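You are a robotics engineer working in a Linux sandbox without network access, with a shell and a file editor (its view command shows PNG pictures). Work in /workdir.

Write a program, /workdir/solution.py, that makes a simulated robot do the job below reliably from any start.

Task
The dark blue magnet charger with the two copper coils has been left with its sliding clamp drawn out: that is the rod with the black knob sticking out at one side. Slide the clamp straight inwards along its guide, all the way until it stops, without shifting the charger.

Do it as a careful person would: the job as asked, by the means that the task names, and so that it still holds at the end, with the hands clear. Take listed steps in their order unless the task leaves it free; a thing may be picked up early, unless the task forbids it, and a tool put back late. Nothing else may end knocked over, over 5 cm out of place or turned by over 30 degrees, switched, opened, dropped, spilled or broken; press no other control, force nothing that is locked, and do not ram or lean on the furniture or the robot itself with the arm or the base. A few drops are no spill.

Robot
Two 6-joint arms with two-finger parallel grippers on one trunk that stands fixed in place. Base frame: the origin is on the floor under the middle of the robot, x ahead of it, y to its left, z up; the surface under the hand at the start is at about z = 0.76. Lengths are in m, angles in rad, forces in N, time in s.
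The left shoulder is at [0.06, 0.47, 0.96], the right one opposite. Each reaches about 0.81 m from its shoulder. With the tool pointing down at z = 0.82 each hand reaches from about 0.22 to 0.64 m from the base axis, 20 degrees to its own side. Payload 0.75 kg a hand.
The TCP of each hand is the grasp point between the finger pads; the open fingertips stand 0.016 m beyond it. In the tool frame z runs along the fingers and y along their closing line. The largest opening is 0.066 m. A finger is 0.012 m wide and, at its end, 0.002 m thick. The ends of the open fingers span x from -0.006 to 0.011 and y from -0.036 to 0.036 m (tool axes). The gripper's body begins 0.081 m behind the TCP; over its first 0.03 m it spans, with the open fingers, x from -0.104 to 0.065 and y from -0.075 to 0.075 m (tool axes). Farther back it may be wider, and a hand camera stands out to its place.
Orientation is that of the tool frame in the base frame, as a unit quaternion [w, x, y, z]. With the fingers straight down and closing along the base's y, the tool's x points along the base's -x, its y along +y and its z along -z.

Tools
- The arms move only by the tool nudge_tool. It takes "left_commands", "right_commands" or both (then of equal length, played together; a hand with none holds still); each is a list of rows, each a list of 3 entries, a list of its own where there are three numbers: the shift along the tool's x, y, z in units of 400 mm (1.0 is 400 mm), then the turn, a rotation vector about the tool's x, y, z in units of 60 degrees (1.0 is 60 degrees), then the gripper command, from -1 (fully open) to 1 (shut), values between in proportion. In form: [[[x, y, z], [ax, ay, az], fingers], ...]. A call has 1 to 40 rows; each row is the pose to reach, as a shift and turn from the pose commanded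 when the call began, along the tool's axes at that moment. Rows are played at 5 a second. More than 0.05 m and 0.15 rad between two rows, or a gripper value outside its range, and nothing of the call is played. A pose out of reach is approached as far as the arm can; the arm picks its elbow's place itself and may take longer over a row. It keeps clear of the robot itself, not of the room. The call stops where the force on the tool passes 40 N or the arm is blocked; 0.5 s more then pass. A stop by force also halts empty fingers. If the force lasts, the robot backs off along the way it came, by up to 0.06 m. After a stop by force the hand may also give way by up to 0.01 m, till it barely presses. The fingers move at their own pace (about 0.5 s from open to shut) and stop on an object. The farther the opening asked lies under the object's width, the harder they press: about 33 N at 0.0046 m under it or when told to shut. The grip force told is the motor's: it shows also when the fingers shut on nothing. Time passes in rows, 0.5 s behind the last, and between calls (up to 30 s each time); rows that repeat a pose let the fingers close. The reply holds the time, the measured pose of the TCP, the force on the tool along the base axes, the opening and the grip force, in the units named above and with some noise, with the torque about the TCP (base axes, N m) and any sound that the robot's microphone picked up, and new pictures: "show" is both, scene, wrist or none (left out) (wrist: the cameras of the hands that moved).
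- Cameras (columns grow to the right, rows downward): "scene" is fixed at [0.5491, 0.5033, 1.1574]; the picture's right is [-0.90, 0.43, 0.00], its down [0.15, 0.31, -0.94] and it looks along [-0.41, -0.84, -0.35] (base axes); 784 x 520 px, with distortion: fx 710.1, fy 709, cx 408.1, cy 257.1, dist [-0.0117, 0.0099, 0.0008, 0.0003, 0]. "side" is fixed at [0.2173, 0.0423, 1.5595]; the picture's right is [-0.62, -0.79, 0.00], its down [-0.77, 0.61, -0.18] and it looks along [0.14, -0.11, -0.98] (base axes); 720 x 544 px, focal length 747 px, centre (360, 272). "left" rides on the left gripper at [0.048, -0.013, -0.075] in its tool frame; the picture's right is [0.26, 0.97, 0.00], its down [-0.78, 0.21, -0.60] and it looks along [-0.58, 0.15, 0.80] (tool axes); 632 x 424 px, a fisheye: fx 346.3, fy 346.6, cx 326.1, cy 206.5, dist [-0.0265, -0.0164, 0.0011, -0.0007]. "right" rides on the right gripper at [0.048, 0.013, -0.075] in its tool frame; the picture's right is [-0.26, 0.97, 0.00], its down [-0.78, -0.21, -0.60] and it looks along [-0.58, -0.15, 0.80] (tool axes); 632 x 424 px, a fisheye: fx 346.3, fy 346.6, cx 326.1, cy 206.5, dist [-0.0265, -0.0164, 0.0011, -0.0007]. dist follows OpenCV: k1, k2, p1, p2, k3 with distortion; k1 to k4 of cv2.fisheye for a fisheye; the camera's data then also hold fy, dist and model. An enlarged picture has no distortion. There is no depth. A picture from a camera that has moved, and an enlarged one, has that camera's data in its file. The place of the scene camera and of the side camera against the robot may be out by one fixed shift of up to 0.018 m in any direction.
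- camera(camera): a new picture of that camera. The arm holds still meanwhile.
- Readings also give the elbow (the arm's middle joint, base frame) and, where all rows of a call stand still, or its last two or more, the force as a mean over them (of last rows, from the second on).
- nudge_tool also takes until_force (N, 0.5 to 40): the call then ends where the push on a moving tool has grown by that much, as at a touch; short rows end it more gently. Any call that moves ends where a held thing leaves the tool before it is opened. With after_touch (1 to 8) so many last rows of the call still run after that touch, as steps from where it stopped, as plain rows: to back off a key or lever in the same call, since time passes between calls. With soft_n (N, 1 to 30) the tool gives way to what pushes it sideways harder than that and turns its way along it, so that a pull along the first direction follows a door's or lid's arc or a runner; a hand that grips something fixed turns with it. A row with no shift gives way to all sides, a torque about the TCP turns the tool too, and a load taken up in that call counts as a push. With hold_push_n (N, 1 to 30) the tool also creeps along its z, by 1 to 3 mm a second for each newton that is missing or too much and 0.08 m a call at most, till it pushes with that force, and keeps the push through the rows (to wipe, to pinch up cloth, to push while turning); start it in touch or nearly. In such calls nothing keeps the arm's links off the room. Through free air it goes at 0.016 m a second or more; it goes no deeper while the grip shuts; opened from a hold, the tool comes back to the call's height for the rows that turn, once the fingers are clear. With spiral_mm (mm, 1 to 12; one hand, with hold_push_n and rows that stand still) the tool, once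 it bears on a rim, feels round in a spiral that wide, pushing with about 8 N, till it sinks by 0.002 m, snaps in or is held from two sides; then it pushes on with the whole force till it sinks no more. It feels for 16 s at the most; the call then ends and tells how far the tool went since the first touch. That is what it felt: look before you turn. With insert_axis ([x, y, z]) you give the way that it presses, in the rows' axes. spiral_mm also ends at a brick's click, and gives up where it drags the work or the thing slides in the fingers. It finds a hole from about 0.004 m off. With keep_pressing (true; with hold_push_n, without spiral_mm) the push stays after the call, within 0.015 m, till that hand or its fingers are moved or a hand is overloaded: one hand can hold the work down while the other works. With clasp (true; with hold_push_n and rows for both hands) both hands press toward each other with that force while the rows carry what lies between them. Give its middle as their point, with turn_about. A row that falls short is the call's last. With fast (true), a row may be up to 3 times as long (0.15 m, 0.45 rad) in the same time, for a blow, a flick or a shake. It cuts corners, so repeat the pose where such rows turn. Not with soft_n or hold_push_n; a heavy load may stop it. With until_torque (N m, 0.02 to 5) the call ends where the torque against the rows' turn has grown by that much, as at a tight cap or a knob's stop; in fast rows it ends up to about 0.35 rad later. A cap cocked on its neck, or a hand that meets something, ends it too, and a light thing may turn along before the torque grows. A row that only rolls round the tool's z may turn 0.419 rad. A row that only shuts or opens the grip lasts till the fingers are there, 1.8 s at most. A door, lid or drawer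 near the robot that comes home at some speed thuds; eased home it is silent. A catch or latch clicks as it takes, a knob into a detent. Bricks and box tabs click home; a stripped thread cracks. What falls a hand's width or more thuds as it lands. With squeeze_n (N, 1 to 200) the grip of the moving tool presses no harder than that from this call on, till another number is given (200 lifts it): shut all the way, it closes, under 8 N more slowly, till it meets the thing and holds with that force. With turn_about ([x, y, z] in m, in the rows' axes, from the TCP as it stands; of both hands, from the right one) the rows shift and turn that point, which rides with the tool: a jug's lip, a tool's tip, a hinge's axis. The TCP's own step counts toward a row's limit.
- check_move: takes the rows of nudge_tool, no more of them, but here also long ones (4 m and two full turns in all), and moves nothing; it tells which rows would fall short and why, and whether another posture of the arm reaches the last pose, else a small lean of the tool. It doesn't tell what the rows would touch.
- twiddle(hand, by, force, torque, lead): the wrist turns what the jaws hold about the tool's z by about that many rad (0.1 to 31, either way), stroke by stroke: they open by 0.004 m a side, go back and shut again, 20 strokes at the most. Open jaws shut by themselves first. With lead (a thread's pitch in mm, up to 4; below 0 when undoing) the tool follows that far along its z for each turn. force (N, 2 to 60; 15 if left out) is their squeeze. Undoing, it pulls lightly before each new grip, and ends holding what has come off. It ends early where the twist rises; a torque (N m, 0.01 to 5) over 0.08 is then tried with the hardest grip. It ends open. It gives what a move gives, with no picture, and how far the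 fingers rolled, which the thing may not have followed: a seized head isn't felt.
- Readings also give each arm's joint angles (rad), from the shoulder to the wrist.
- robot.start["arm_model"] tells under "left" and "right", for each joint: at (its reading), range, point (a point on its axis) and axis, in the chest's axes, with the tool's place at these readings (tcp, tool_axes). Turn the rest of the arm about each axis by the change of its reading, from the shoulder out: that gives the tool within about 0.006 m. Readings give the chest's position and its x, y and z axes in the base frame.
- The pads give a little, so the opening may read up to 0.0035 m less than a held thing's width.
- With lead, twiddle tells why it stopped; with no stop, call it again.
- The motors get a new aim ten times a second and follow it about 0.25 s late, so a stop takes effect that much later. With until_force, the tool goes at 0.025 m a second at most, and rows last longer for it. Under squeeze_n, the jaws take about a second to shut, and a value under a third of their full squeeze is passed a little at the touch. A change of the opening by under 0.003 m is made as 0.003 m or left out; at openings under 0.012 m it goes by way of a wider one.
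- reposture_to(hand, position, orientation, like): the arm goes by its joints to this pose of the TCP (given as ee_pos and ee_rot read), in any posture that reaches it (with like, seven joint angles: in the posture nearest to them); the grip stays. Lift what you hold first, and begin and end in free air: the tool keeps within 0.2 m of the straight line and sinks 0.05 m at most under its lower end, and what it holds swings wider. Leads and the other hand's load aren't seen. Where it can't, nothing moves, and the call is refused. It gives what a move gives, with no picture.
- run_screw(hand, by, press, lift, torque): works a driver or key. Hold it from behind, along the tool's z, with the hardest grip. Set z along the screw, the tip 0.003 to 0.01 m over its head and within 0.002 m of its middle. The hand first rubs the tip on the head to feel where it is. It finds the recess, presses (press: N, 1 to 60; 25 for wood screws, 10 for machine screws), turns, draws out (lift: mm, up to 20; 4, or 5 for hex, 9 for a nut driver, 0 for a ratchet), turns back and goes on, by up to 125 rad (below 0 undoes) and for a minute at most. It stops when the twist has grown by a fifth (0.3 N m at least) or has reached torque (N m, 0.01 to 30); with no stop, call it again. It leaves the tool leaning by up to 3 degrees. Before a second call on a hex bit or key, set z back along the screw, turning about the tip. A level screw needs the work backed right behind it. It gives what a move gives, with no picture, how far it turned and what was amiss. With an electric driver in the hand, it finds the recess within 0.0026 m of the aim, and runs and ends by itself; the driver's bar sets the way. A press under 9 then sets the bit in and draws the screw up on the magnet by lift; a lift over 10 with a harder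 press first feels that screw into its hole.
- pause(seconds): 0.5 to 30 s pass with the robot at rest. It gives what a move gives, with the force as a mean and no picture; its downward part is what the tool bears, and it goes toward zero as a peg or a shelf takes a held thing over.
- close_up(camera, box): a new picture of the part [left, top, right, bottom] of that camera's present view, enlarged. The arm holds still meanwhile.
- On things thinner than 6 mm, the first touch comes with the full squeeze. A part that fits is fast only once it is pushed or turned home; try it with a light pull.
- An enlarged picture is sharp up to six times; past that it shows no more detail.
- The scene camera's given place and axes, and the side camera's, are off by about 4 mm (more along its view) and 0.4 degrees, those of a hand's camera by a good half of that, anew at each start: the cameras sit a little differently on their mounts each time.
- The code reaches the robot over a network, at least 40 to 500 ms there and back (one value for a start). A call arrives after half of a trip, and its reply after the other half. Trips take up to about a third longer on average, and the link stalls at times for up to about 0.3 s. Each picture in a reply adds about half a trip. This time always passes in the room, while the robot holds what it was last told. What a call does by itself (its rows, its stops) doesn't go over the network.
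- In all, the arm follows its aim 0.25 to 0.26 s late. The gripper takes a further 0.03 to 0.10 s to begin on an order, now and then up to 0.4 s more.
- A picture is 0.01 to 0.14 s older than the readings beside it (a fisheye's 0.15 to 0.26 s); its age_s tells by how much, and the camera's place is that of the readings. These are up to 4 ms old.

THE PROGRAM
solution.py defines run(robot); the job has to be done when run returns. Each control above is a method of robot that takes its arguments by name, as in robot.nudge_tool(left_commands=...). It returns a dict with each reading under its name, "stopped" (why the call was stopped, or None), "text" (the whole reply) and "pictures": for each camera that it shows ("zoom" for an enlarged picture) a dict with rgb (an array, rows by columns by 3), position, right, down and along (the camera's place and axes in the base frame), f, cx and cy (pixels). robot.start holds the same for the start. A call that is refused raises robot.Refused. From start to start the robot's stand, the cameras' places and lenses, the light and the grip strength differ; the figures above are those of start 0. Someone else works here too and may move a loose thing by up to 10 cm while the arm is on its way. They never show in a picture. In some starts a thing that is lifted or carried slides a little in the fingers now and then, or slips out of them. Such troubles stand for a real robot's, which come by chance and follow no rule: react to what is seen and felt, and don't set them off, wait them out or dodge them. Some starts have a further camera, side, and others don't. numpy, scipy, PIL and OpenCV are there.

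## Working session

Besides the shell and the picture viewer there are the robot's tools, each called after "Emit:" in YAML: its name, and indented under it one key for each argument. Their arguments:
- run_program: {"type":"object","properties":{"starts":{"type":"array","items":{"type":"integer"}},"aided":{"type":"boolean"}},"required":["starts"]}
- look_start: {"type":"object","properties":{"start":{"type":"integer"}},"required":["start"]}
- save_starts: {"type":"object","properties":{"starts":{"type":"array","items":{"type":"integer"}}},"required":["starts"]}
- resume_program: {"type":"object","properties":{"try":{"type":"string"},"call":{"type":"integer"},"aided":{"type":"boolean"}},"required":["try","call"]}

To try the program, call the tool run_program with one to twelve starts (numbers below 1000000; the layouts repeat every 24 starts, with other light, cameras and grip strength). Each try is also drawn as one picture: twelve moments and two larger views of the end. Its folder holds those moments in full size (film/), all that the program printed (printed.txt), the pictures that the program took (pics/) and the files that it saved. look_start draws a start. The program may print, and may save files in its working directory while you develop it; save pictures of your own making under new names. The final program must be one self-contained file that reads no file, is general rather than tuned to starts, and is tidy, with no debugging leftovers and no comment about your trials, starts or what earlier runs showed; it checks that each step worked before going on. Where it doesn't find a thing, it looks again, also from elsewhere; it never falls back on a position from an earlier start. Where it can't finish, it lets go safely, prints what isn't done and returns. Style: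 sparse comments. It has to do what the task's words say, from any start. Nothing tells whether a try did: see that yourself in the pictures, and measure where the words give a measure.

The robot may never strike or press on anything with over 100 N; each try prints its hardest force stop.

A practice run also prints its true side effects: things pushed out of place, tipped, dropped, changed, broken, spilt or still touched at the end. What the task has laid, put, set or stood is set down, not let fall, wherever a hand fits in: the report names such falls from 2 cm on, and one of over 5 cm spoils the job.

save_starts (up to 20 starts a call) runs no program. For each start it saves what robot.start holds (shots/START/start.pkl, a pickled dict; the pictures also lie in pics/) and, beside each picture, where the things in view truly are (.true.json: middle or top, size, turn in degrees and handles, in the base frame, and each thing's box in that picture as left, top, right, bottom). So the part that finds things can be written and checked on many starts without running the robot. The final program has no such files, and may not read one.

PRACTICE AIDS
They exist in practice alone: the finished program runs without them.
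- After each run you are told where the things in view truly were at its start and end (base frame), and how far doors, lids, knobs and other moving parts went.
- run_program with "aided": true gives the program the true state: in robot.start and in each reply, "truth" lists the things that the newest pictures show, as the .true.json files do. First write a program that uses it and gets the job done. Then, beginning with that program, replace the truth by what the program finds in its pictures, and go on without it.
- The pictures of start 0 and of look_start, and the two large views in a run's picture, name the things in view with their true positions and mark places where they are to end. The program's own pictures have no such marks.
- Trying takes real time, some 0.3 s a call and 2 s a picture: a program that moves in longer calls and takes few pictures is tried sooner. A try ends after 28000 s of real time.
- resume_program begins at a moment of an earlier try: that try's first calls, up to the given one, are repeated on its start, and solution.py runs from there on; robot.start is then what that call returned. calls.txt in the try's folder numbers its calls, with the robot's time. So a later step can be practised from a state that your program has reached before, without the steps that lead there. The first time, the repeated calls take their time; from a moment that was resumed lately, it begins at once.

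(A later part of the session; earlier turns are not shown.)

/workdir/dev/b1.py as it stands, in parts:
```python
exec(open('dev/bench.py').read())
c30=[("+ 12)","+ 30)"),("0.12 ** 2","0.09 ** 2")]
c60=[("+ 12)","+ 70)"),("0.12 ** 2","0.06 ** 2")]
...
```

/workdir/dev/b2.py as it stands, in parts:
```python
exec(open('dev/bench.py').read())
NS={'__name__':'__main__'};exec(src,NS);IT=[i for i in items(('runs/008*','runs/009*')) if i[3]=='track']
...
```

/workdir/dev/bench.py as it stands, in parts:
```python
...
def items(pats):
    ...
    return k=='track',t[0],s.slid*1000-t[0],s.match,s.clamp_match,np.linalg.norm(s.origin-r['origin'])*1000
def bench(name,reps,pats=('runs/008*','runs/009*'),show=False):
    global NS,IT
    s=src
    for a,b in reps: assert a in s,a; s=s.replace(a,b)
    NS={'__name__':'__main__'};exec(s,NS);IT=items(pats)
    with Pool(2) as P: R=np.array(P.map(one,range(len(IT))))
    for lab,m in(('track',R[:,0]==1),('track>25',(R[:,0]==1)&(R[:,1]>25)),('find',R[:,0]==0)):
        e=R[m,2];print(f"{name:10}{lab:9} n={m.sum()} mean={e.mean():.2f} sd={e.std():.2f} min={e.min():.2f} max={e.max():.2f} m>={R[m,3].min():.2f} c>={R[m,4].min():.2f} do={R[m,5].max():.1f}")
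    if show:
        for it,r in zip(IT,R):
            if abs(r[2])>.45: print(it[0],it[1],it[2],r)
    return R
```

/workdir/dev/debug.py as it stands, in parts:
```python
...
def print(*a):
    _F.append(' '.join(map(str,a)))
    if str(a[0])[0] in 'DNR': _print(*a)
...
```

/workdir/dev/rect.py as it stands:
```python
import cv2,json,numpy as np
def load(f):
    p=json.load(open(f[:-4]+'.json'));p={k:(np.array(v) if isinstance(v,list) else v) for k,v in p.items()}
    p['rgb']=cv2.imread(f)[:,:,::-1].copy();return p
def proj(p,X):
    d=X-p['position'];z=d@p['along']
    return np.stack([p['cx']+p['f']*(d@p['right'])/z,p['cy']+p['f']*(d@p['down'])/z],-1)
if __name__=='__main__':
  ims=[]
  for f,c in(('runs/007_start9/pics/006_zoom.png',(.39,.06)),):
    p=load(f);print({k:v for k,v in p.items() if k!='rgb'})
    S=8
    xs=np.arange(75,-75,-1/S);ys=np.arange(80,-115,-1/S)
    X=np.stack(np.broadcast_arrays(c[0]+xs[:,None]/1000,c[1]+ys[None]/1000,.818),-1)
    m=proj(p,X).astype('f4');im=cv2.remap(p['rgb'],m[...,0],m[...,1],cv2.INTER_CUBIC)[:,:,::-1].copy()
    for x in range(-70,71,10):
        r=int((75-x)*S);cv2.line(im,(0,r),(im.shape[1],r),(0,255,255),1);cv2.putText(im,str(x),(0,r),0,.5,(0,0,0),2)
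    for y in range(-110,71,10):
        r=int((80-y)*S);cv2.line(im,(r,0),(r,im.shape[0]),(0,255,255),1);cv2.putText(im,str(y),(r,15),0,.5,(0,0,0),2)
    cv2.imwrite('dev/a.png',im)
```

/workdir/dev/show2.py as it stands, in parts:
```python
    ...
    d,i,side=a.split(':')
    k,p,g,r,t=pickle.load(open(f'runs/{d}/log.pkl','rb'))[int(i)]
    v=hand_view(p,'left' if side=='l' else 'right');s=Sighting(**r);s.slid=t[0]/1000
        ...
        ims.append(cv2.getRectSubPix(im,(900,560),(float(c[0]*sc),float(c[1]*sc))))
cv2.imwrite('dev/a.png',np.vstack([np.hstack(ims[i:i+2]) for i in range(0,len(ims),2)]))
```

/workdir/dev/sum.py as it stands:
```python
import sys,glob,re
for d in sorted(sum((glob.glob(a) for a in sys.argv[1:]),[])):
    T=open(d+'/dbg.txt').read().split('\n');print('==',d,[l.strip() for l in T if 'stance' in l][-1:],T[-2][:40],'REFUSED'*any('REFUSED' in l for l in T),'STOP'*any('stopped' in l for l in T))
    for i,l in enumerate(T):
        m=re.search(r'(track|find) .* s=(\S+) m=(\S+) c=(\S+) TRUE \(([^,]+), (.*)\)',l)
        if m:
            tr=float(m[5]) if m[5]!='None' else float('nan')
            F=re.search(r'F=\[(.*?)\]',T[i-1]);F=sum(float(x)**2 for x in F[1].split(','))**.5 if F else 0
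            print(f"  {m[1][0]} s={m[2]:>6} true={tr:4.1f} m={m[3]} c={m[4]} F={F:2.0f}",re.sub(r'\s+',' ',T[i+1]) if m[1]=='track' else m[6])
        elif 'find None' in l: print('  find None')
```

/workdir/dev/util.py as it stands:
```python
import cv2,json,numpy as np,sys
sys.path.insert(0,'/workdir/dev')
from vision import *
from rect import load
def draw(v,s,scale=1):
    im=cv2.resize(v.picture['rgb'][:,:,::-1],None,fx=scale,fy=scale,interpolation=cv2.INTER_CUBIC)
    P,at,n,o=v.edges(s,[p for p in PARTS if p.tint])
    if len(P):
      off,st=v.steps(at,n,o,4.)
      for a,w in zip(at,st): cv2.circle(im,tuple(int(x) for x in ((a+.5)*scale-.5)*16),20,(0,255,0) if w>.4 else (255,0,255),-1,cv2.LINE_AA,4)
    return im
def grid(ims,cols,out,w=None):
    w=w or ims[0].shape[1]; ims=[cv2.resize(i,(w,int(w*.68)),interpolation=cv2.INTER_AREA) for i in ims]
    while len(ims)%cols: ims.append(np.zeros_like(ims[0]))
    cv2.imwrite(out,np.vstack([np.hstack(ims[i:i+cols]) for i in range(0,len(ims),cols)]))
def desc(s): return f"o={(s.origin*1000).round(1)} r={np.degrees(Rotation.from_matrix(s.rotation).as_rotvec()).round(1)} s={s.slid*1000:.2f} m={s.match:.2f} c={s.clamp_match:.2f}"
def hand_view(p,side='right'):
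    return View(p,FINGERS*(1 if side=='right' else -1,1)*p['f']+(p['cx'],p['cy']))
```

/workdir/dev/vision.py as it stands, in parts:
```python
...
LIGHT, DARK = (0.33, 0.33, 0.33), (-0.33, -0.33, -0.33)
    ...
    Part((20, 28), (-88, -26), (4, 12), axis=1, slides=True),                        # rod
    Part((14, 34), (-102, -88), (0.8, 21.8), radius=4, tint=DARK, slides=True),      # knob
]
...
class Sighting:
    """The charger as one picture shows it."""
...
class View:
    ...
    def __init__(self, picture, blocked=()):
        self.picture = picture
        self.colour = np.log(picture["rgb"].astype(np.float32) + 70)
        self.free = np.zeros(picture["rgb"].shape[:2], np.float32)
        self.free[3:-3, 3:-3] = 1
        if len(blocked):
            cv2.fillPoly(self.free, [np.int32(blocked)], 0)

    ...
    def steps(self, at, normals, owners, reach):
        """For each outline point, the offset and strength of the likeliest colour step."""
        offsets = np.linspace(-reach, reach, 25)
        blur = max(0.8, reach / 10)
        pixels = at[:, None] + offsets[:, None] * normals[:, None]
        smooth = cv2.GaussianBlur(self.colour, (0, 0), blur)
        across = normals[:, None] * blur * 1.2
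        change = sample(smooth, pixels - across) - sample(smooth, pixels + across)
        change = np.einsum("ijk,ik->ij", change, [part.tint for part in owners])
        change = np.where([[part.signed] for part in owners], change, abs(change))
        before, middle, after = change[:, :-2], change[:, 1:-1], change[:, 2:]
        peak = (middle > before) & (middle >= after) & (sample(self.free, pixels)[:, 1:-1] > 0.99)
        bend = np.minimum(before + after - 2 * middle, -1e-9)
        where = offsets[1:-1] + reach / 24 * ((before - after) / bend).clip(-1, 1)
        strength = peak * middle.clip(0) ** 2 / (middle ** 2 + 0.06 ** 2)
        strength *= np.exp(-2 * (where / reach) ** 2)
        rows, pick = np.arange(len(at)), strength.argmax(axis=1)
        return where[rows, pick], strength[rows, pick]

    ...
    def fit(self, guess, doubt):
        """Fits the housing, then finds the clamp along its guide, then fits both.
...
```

Emit:
run_program:
  starts: [10,11,24]
  aided: true

```text
start 10: the program ran to its end; ended at 99 s after 58 calls; force stops 0; side effects: none; picture: runs/010_start10/film.png
truly, at the start (base frame, m): magnet charger clamp middle [0.414, 0.099, 0.827], slid to 0.0 (shut 0.03, open 0.0); charge button middle [0.356, 0.128, 0.821], slid to -0.0 (shut 0.0, open 0.003); magnet charger switch middle [0.324, 0.202, 0.789], turned to 8.0 degrees (shut 8.0, open -8.0); magnet charger cord middle [0.451, 0.273, 0.803]; magnet charger middle [0.39, 0.16, 0.799], turned -90.0 degrees; magnet charger plug middle [0.477, 0.3, 0.781], turned -90.0 degrees; parts brush middle [0.53, -0.11, 0.768], turned -82.0 degrees; pliers middle [0.592, -0.1, 0.768], turned -96.0 degrees; split tyre middle [0.555, 0.165, 0.767],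 turned -90.0 degrees; scorched armature middle [0.549, 0.132, 0.768], turned -98.0 degrees; rear wheelset middle [0.588, 0.095, 0.769], turned -115.0 degrees; parts box latch middle [0.545, 0.4, 0.782], turned to 13.0 degrees (shut 0.0, open 110.0); parts tray middle [0.575, 0.13, 0.767], turned -90.0 degrees; chipped motor magnet middle [0.593, 0.175, 0.768], turned -90.0 degrees; motor armature middle [0.596, 0.138, 0.768], turned -70.0 degrees; parts box lid middle [0.581, 0.398, 0.786], turned to 6.8 degrees (shut 0.0, open 172.0)
truly, at the end (base frame, m): magnet charger clamp middle [0.414, 0.099, 0.827], slid to 0.0 (shut 0.03, open 0.0); charge button middle [0.356, 0.128, 0.821], slid to -0.0 (shut 0.0, open 0.003); magnet charger middle [0.39, 0.16, 0.799], turned -90.0 degrees; magnet charger switch middle [0.324, 0.202, 0.789], turned to 8.0 degrees (shut 8.0, open -8.0); magnet charger cord middle [0.451, 0.273, 0.803]; scorched armature middle [0.549, 0.132, 0.768], turned -98.0 degrees; split tyre middle [0.555, 0.165, 0.767], turned -90.0 degrees; parts tray middle [0.575, 0.13, 0.767], turned -90.0 degrees; rear wheelset middle [0.588, 0.095, 0.769], turned -115.0 degrees; parts brush middle [0.53, -0.11, 0.768], turned -82.0 degrees; magnet charger plug middle [0.477, 0.3, 0.781], turned -90.0 degrees; motor armature middle [0.596, 0.138, 0.768], turned -70.0 degrees; chipped motor magnet middle [0.593, 0.175, 0.768], turned -90.0 degrees; pliers middle [0.592, -0.1, 0.768], turned -96.0 degrees; armature tester button middle [0.712, 0.02, 0.787], slid to -0.0 (shut 0.0, open 0.003); motor armature middle [0.564, 0.345, 0.765], turned 165.0 degrees
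truly, parts that move: magnet charger clamp slides from 30 (shut) to 0 (open) mm: 0 at the start, 0 to 0 on the way, 0 at the end; charge button slides from 0 (shut) to 3 (open) mm: -0 at the start, -0 to -0 on the way, -0 at the end; magnet charger switch turns from 8 (shut) to -8 (open) degrees: 8 at the start, 8 to 8 on the way, 8 at the end; parts box latch turns from 0 (shut) to 110 (open) degrees: 13 at the start, 13 to 13 on the way, 13 at the end; parts box lid turns from 0 (shut) to 172 (open) degrees: 6.8 at the start, 6.8 to 6.8 on the way, 6.8 at the end; armature tester button slides from 0 (shut) to 3 (open) mm: -0 at the start, -0 to -0 on the way, -0 at the end
Not done, the clamp could not be confirmed at its stop: it was last seen 30 mm from its stop.

start 11: the program ran to its end; ended at 101 s after 58 calls; force stops 0; side effects: none; picture: runs/010_start11/film.png
truly, at the start (base frame, m): magnet charger clamp middle [0.414, 0.049, 0.827], slid to 0.0 (shut 0.03, open 0.0); magnet charger cord middle [0.451, 0.223, 0.803]; magnet charger switch middle [0.324, 0.152, 0.789], turned to 8.0 degrees (shut 8.0, open -8.0); charge button middle [0.356, 0.078, 0.821], slid to -0.0 (shut 0.0, open 0.003); magnet charger middle [0.39, 0.11, 0.799], turned -90.0 degrees; magnet charger plug middle [0.477, 0.25, 0.781], turned -90.0 degrees; parts box latch middle [0.545, 0.35, 0.782], turned to 13.0 degrees (shut 0.0, open 110.0); parts box lid middle [0.581, 0.348, 0.786], turned to 6.8 degrees (shut 0.0, open 172.0); brush holder middle [0.588, 0.295, 0.769], turned -90.0 degrees; slot car chassis middle [0.586, 0.335, 0.771], turned -90.0 degrees; body clip middle [0.602, 0.301, 0.769], turned -90.0 degrees; parts box middle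 [0.579, 0.347, 0.77], turned -90.0 degrees; motor end bell middle [0.567, 0.381, 0.773], turned -87.0 degrees; slot car chassis middle [0.596, 0.334, 0.771], turned -90.0 degrees; parts tray middle [0.575, 0.08, 0.767], turned -90.0 degrees; slot car chassis middle [0.606, 0.334, 0.771], turned -90.0 degrees
truly, at the end (base frame, m): magnet charger clamp middle [0.414, 0.049, 0.827], slid to 0.0 (shut 0.03, open 0.0); charge button middle [0.356, 0.078, 0.821], slid to -0.0 (shut 0.0, open 0.003); magnet charger middle [0.39, 0.11, 0.799], turned -90.0 degrees; magnet charger switch middle [0.324, 0.152, 0.789], turned to 8.0 degrees (shut 8.0, open -8.0); parts brush middle [0.53, -0.16, 0.768], turned -82.0 degrees; scorched armature middle [0.549, 0.082, 0.768], turned -98.0 degrees; rear wheelset middle [0.588, 0.045, 0.769], turned -115.0 degrees; split tyre middle [0.555, 0.115, 0.767], turned -90.0 degrees; magnet charger cord middle [0.451, 0.223, 0.803]; parts tray middle [0.575, 0.08, 0.767], turned -90.0 degrees; pliers middle [0.592, -0.15, 0.768], turned -96.0 degrees; motor armature middle [0.596, 0.088, 0.768], turned -70.0 degrees; chipped motor magnet middle [0.593, 0.125, 0.768], turned -90.0 degrees; magnet charger plug middle [0.477, 0.25, 0.781], turned -90.0 degrees; armature tester button middle [0.712, -0.03, 0.787], slid to -0.0 (shut 0.0, open 0.003); parts box latch middle [0.545, 0.35, 0.782], turned to 13.0 degrees (shut 0.0, open 110.0)
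truly, parts that move: magnet charger clamp slides from 30 (shut) to 0 (open) mm: 0 at the start, 0 to 0 on the way, 0 at the end; magnet charger switch turns from 8 (shut) to -8 (open) degrees: 8 at the start, 8 to 8 on the way, 8 at the end; charge button slides from 0 (shut) to 3 (open) mm: -0 at the start, -0 to -0 on the way, -0 at the end; parts box latch turns from 0 (shut) to 110 (open) degrees: 13 at the start, 13 to 13 on the way, 13 at the end; parts box lid turns from 0 (shut) to 172 (open) degrees: 6.8 at the start, 6.8 to 6.8 on the way, 6.8 at the end; armature tester button slides from 0 (shut) to 3 (open) mm: -0 at the start, -0 to -0 on the way, -0 at the end; gauss meter button slides from 0 (shut) to 3 (open) mm: -0 at the start, -0 to -0 on the way, -0 at the end
Not done, the clamp could not be confirmed at its stop: it was last seen 30 mm from its stop.

start 24: the program ran to its end; ended at 57 s after 32 calls; force stops 0; side effects: none; picture: runs/010_start24/film.png
truly, at the start (base frame, m): magnet charger clamp middle [0.414, -0.001, 0.827], slid to 0.0 (shut 0.03, open 0.0); charge button middle [0.356, 0.028, 0.821], slid to -0.0 (shut 0.0, open 0.003); magnet charger switch middle [0.324, 0.102, 0.789], turned to 8.0 degrees (shut 8.0, open -8.0); magnet charger middle [0.39, 0.06, 0.799], turned -90.0 degrees; parts brush middle [0.53, -0.21, 0.768], turned -82.0 degrees; magnet charger cord middle [0.451, 0.173, 0.803]; pliers middle [0.592, -0.2, 0.768], turned -96.0 degrees; magnet charger plug middle [0.477, 0.2, 0.781], turned -90.0 degrees; rear wheelset middle [0.588, -0.005, 0.769], turned -115.0 degrees; scorched armature middle [0.549, 0.032, 0.768], turned -98.0 degrees; sponge middle [0.55, -0.39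, 0.776]; parts tray middle [0.575, 0.03, 0.767], turned -90.0 degrees; split tyre middle [0.555, 0.065, 0.767], turned -90.0 degrees; motor armature middle [0.596, 0.038, 0.768], turned -70.0 degrees; chipped motor magnet middle [0.593, 0.075, 0.768], turned -90.0 degrees; parts box latch middle [0.545, 0.3, 0.782], turned to 13.0 degrees (shut 0.0, open 110.0)
truly, at the end (base frame, m): magnet charger clamp middle [0.414, 0.029, 0.827], slid to 0.03 (shut 0.03, open 0.0); charge button middle [0.356, 0.028, 0.821], slid to -0.0 (shut 0.0, open 0.003); magnet charger middle [0.39, 0.06, 0.799], turned -90.0 degrees; magnet charger switch middle [0.324, 0.102, 0.789], turned to 8.0 degrees (shut 8.0, open -8.0); parts brush middle [0.53, -0.21, 0.768], turned -82.0 degrees; scorched armature middle [0.549, 0.032, 0.768], turned -98.0 degrees; rear wheelset middle [0.588, -0.005, 0.769], turned -115.0 degrees; split tyre middle [0.555, 0.065, 0.767], turned -90.0 degrees; magnet charger cord middle [0.451, 0.173, 0.803]; parts tray middle [0.575, 0.03, 0.767], turned -90.0 degrees; pliers middle [0.592, -0.2, 0.768], turned -96.0 degrees; motor armature middle [0.596, 0.038, 0.768], turned -70.0 degrees; chipped motor magnet middle [0.593, 0.075, 0.768], turned -90.0 degrees; magnet charger plug middle [0.477, 0.2, 0.781], turned -90.0 degrees; armature tester button middle [0.712, -0.08, 0.787], slid to -0.0 (shut 0.0, open 0.003); sponge middle [0.55, -0.39, 0.776]
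truly, parts that move: magnet charger clamp slides from 30 (shut) to 0 (open) mm: 0 at the start, 0 to 30 on the way, 30 at the end; charge button slides from 0 (shut) to 3 (open) mm: -0 at the start, -0 to -0 on the way, -0 at the end; magnet charger switch turns from 8 (shut) to -8 (open) degrees: 8 at the start, 8 to 8 on the way, 8 at the end; parts box latch turns from 0 (shut) to 110 (open) degrees: 13 at the start, 13 to 13 on the way, 13 at the end; armature tester button slides from 0 (shut) to 3 (open) mm: -0 at the start, -0 to -0 on the way, -0 at the end; gauss meter button slides from 0 (shut) to 3 (open) mm: -0 at the start, -0 to -0 on the way, -0 at the end
Done: the clamp is in at its stop, the charger has stayed and the hands are clear.
```

```bash
cd /workdir; python3 dev/sum.py 'runs/010_*'
```

```text
== runs/010_start10 ['stance left [ 0.42  0.   -0.91] shoved 0.0'] Not done, the clamp could not be confirm  
  f s=  0.10 true= 0.0 m=0.76 c=0.69 F= 0 [0.39, 0.16, 0.799], -90.0
  f s= -0.30 true= 0.0 m=0.74 c=0.74 F=17 [0.39, 0.16, 0.799], -90.0
  t s=  0.09 true= 0.0 m=0.79 c=0.64 F=20  by [ 67.7 -58. -102.2] -> way [ -3.8 46.8 -49.3] True
  t s=  0.38 true= 0.0 m=0.69 c=0.33 F= 7  by [ -3.8 1.8 -46.3] -> way [-2.5 48.8 -7.6] False
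  f s= -0.35 true= 0.0 m=0.78 c=0.73 F=19 [0.39, 0.16, 0.799], -90.0
  t s= -0.30 true= 0.0 m=0.82 c=0.67 F=21  by [ 57.6 -49.1 -76.6] -> way [ 0.6 43.9 -65.8] True
  t s= -0.43 true= 0.0 m=0.72 c=0.41 F= 6  by [ 0.6 -1.1 -62.8] -> way [ -3.1 46.9 -10. ] True
  t s=  3.39 true= 0.0 m=0.62 c=0.27 F=22  by [ -3.1 18.9 -10. ] -> way [ 2.9 23.8 23.9] False
  f s= -0.37 true= 0.0 m=0.78 c=0.71 F=20 [0.39, 0.16, 0.799], -90.0
  t s= -0.32 true= 0.0 m=0.82 c=0.67 F=21  by [ 57.7 -50.3 -80.6] -> way [ 1. 44.1 -66.5] True
  t s= -0.62 true= 0.0 m=0.72 c=0.40 F= 7  by [ 1. -0.9 -63.5] -> way [-3.5 46.9 -8.4] True
  t s=  3.55 true= 0.0 m=0.63 c=0.28 F=21  by [-3.5 18.9 -8.4] -> way [ 2.6 24.6 23.4] False
  f s= -0.34 true= 0.0 m=0.78 c=0.74 F=19 [0.39, 0.16, 0.799], -90.0
  t s= -0.32 true= 0.0 m=0.82 c=0.66 F=21  by [ 57.8 -50. -80.7] -> way [ -0.7 42.8 -65.4] True
  t s= -0.60 true= 0.0 m=0.71 c=0.43 F= 6  by [ -0.7 -2.2 -62.4] -> way [-3.6 45.3 -8.5] True
  t s=  3.67 true= 0.0 m=0.63 c=0.24 F=23  by [-3.6 17.3 -8.5] -> way [ 4. 25.2 23.7] False
  f s= -0.34 true= 0.0 m=0.78 c=0.73 F=19 [0.39, 0.16, 0.799], -90.0
  t s= -0.25 true= 0.0 m=0.81 c=0.69 F=20  by [ 57.9 -49.9 -81.4] -> way [ 0.4 42.4 -66.8] True
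  t s= -0.47 true= 0.0 m=0.71 c=0.37 F= 6  by [ 0.4 -2.6 -63.8] -> way [-4.2 47.6 -8. ] True
  t s= 20.82 true= 0.0 m=0.56 c=0.20 F=23  by [-4.2 19.6 -8. ] -> way [ 5.1 25. 24.2] False
  f s= -0.36 true= 0.0 m=0.79 c=0.74 F=20 [0.39, 0.16, 0.799], -90.0
== runs/010_start11 ['stance right [ 0.41  0.26 -0.88] shoved 0.0'] Not done, the clamp could not be confirm  
  f s= -0.54 true= 0.0 m=0.74 c=0.69 F= 0 [0.39, 0.11, 0.799], -90.0
  f s=  0.06 true= 0.0 m=0.69 c=0.55 F= 5 [0.39, 0.11, 0.799], -90.0
  t s=  0.14 true= 0.0 m=0.48 c=0.45 F=15  by [ 66.7 -6. -68.5] -> way [ 3.3 49.2 -47.3] True
  t s=  0.70 true= 0.0 m=0.37 c=0.37 F=12  by [ 3.3 4.2 -44.3] -> way [-0.9 43. -5.1] False
  f s=  0.04 true= 0.0 m=0.67 c=0.53 F= 6 [0.39, 0.11, 0.799], -90.0
  t s=  0.26 true= 0.0 m=0.54 c=0.52 F=17  by [ 63.3 -12.2 -45.5] -> way [ 1.8 45.5 -65.5] True
  t s=  0.17 true= 0.0 m=0.40 c=0.39 F= 6  by [ 1.8 0.5 -62.5] -> way [-3.3 40.5 -8.1] True
  t s=  0.12 true= 0.0 m=0.38 c=0.36 F=17  by [-3.3 12.5 -8.1] -> way [ 0.9 31.4 4.5] False
  f s=  0.06 true= 0.0 m=0.67 c=0.54 F=17 [0.39, 0.11, 0.799], -90.0
  t s=  0.19 true= 0.0 m=0.54 c=0.49 F=17  by [ 63. -15. -42.1] -> way [ 3.2 48. -67. ] True
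  t s=  0.19 true= 0.0 m=0.40 c=0.41 F= 7  by [ 3.2 3. -64. ] -> way [-4. 41.8 -9.5] True
  t s= -0.03 true= 0.0 m=0.38 c=0.37 F=17  by [-4. 13.8 -9.5] -> way [ 0.4 31.5 3.9] False
  f s=  0.08 true= 0.0 m=0.66 c=0.54 F=18 [0.39, 0.11, 0.799], -90.0
  t s=  0.26 true= 0.0 m=0.53 c=0.51 F=17  by [ 62.9 -14.8 -41.9] -> way [ 0.7 46. -66.6] True
  t s=  0.21 true= 0.0 m=0.40 c=0.40 F= 6  by [ 0.7 1. -63.6] -> way [ -2.9 42.2 -10.4] True
  t s= -0.11 true= 0.0 m=0.37 c=0.37 F=18  by [ -2.9 14.2 -10.4] -> way [ 1.7 31.8 4. ] False
  f s=  0.07 true= 0.0 m=0.67 c=0.54 F=13 [0.39, 0.11, 0.799], -90.0
  t s=  0.30 true= 0.0 m=0.55 c=0.50 F=16  by [ 63.7 -14.8 -41.5] -> way [ 3.2 44.8 -67.4] True
  t s=  0.27 true= 0.0 m=0.40 c=0.40 F= 7  by [ 3.2 -0.2 -64.4] -> way [-4.4 42.4 -8.3] True
  t s= -0.08 true= 0.0 m=0.37 c=0.37 F=19  by [-4.4 14.4 -8.3] -> way [ 0.1 32.8 3.9] False
  f s=  0.04 true= 0.0 m=0.67 c=0.54 F=18 [0.39, 0.11, 0.799], -90.0
== runs/010_start24 ['stance right [ 0.41  0.26 -0.88] shoved 0.2'] Done: the clamp is in at its stop, the c  
  f s= -0.31 true= 0.0 m=0.70 c=0.71 F= 0 [0.39, 0.06, 0.799], -90.0
  f s= -0.15 true= 0.0 m=0.77 c=0.63 F=13 [0.39, 0.06, 0.799], -90.0
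  t s=  0.02 true= 0.0 m=0.73 c=0.55 F=12  by [ 63.7 -18.7 -51.1] -> way [ 2. 46.9 -64.5] True
  t s=  0.19 true= 0.0 m=0.49 c=0.51 F= 6  by [ 2. 1.9 -61.5] -> way [-2.4 39.9 -5.7] True
  t s=  0.05 true= 0.0 m=0.47 c=0.51 F=15  by [-2.4 11.9 -5.7] -> way [ 0.2 30.8 4.8] True
  t s=  0.11 true= 0.0 m=0.57 c=0.61 F=18  by [ 0.2 18.8 4.8] -> way [-0.8 12.4 -1.4] True
  t s=  0.24 true= 0.0 m=0.61 c=0.57 F=18  by [ 0. 10. 0.] -> way [-0.5 4.1 -1. ] True
  t s=  6.82 true= 7.0 m=0.63 c=0.63 F=17  by [ 0. 10. 0.] -> way [-1.7 1. -0.2] True
  t s= 16.89 true=17.0 m=0.68 c=0.61 F=19  by [ 0. 10. 0.] -> way [-2.6 0.8 -0.1] True
  t s= 24.61 true=24.6 m=0.69 c=0.65 F=20  by [0. 7.6 0. ] -> way [-3.1 1. -0.6] True
  t s= 28.23 true=28.1 m=0.71 c=0.65 F=19  by [0. 3.7 0. ] -> way [-3.4 1.1 -0.6] True
  t s= 30.11 true=30.0 m=0.72 c=0.64 F=21  by [0. 1.9 0. ] -> way [-3.5 1. -0.3] True
  t s= 30.15 true=30.0 m=0.72 c=0.61 F=24  by [0. 1. 0.] -> way [-3.6 0.9 -0.1] True
  f s= 30.48 true=30.0 m=0.76 c=0.63 F=17 [0.39, 0.06, 0.799], -90.0
```

```bash
cd /workdir; cat > dev/show3.py <<'E'
import sys,pickle;sys.path.insert(0,'/workdir/dev')
from util import *
ims=[]
for a in sys.argv[1:]:
    d,idx,side=a.split(':');L=pickle.load(open(f'runs/{d}/log.pkl','rb'))
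    for i in idx.split(','):
        k,p,g,r,t=L[int(i)]
        v=hand_view(p,'left' if side=='l' else 'right');s=Sighting(**r)
        im=draw(v,s,2)[:560,:760].copy()
        cv2.putText(im,f"{d[4:]} {i} s={s.slid*1000:.1f} m={s.match:.2f} c={s.clamp_match:.2f}",(5,540),0,.8,(0,255,255),2);ims.append(im)
while len(ims)%3: ims.append(ims[0]*0)
cv2.imwrite('dev/a.png',cv2.resize(np.vstack([np.hstack(ims[i:i+3]) for i in range(0,len(ims),3)]),None,fx=.8,fy=.8,interpolation=cv2.INTER_AREA))
E
OMP_NUM_THREADS=1 python3 dev/show3.py 010_start10:1,3,7:l 010_start11:2,3,7:r
```

```text
(no output)
```

View /workdir/dev/a.png

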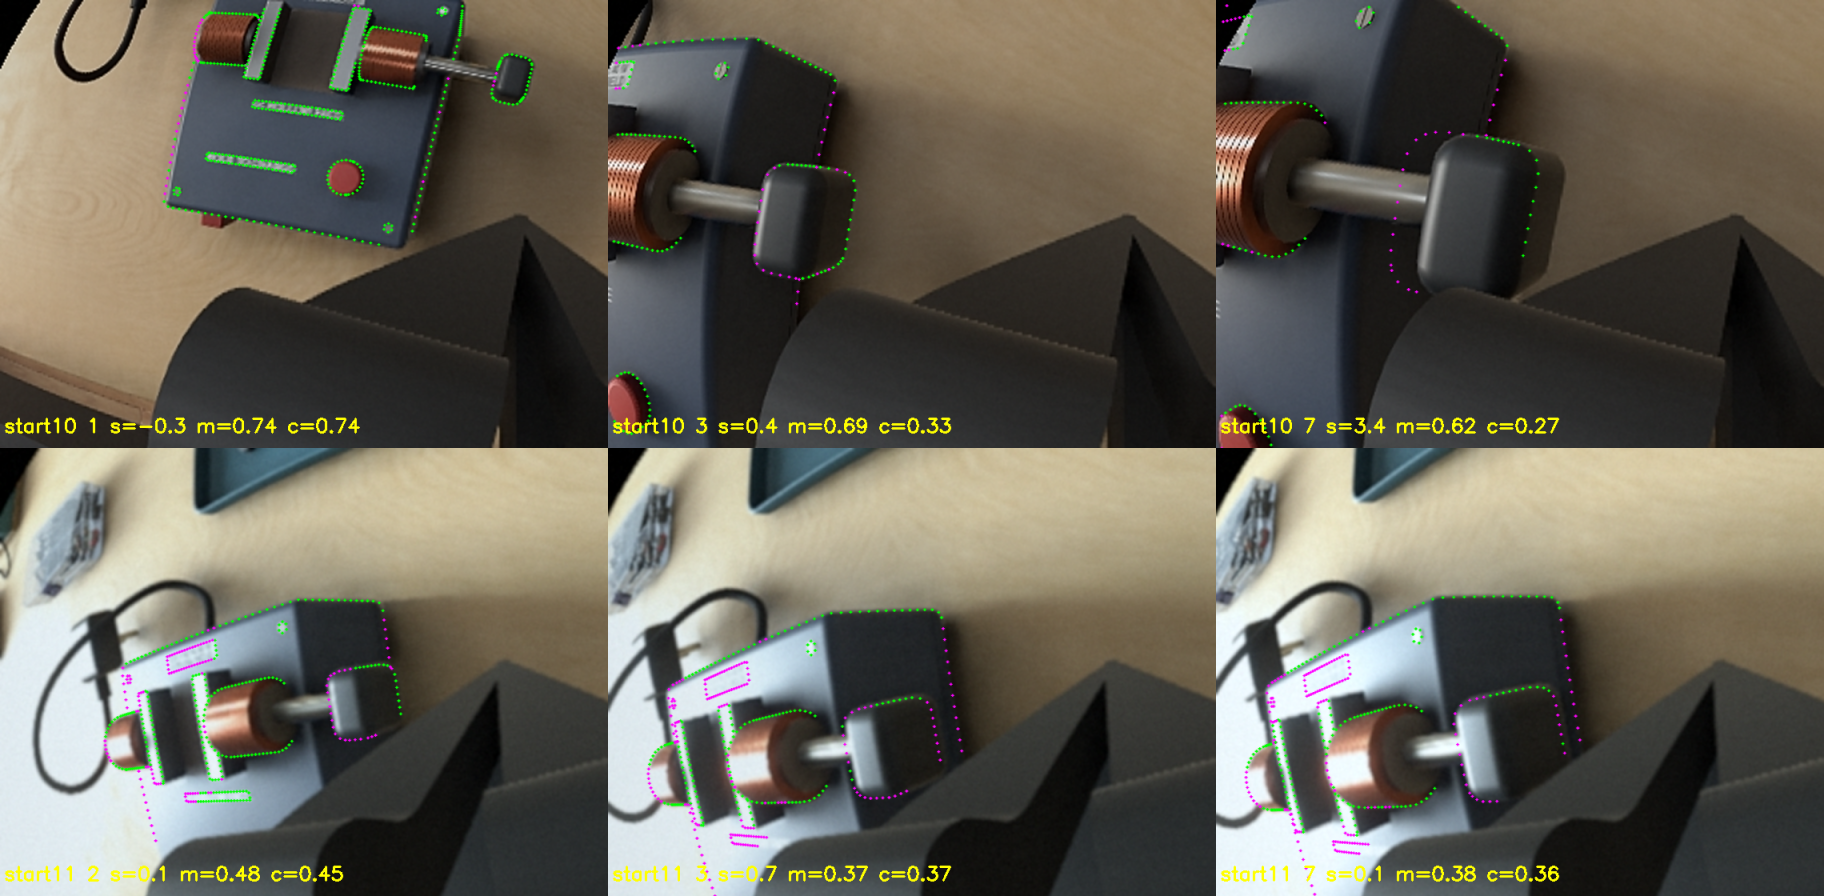

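```bash
cd /workdir; cat > dev/b3.py <<'E'
exec(open('dev/bench.py').read())
PATS=('runs/008*','runs/009*','runs/010*')
ALL=[i for i in items(PATS) if i[3]=='track' and not(i[0][-2:] in('10','11') and i[1]>8)]
def two(j):
    rng=np.random.default_rng(j);d,n,side,k,p,g,r,t=ALL[j%len(ALL)]
    v=NS['View'](p,NS['FINGERS']*(1 if side=='right' else -1,1)*p['f']+(p['cx'],p['cy']))
    off=[0,30,60][j//len(ALL)];a=rng.uniform(0,7)
    g=NS['Sighting'](**g);g.origin=g.origin+np.array([np.cos(a),np.sin(a),0])*off/1000
    s=v.fit(g,(np.radians(.7),.004))
    return off,np.linalg.norm(s.origin-r['origin'])*1000,s.slid*1000-t[0],s.match,s.clamp_match,t[0]
def go(name,reps):
    global NS
    s=src
    for a,b in reps: assert a in s,a; s=s.replace(a,b)
    NS={'__name__':'__main__'};exec(s,NS)
    with Pool(2) as P:R=np.array(P.map(two,range(3*len(ALL))))
    t=R[R[:,0]==0];e=t[t[:,5]>0,2];f=t[t[:,5]>25,2]
    print(name,'true m',np.sort(t[:,3])[:4],'c(push)',np.sort(t[t[:,5]>0,4])[:2],f'err {e.mean():.2f}±{e.std():.2f} end {f.min():.2f}..{f.max():.2f} do {t[:,1].max():.1f}','| 30:',-np.sort(-R[R[:,0]==30,3])[:3],'60:',-np.sort(-R[R[:,0]==60,3])[:3],flush=True)
L='np.log(picture["rgb"].astype(np.float32) + 70)'
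def curve(a,b): return [(L,f'np.log((picture["rgb"].astype(np.float32) + {a}) / ({b} - picture["rgb"].astype(np.float32)))')]
knob=[("tint=DARK, slides","tint=DARK, signed=False, slides")]
if __name__=='__main__':
  go('base',[])
  go('logit330',curve(70,330)+knob+[("0.06 ** 2","0.1 ** 2")])
  go('logit300',curve(60,300)+knob+[("0.06 ** 2","0.12 ** 2")])
  go('logit285',curve(50,285)+knob+[("0.06 ** 2","0.15 ** 2")])
E
time OMP_NUM_THREADS=1 python3 dev/b3.py; OMP_NUM_THREADS=1 python3 dev/show3.py 009_start1:4,5,6,7,8,11:l
```

```text
base true m [0.37 0.38 0.39 0.47] c(push) [0.53 0.53] err 0.02±0.17 end -0.05..0.35 do 0.6 | 30: [0.38 0.3  0.29] 60: [0.26 0.26 0.25]
logit330 true m [0.42 0.43 0.44 0.51] c(push) [0.67 0.69] err -0.10±0.14 end -0.20..0.13 do 0.8 | 30: [0.38 0.31 0.29] 60: [0.3  0.3  0.29]
logit300 true m [0.41 0.42 0.43 0.51] c(push) [0.69 0.7 ] err -0.11±0.12 end -0.22..0.13 do 1.0 | 30: [0.37 0.31 0.29] 60: [0.3  0.29 0.29]
logit285 true m [0.4  0.4  0.42 0.48] c(push) [0.68 0.68] err -0.11±0.12 end -0.21..0.13 do 1.0 | 30: [0.37 0.29 0.28] 60: [0.28 0.28 0.27]
real	3m27.468s
user	6m43.796s
sys	0m1.566s
```

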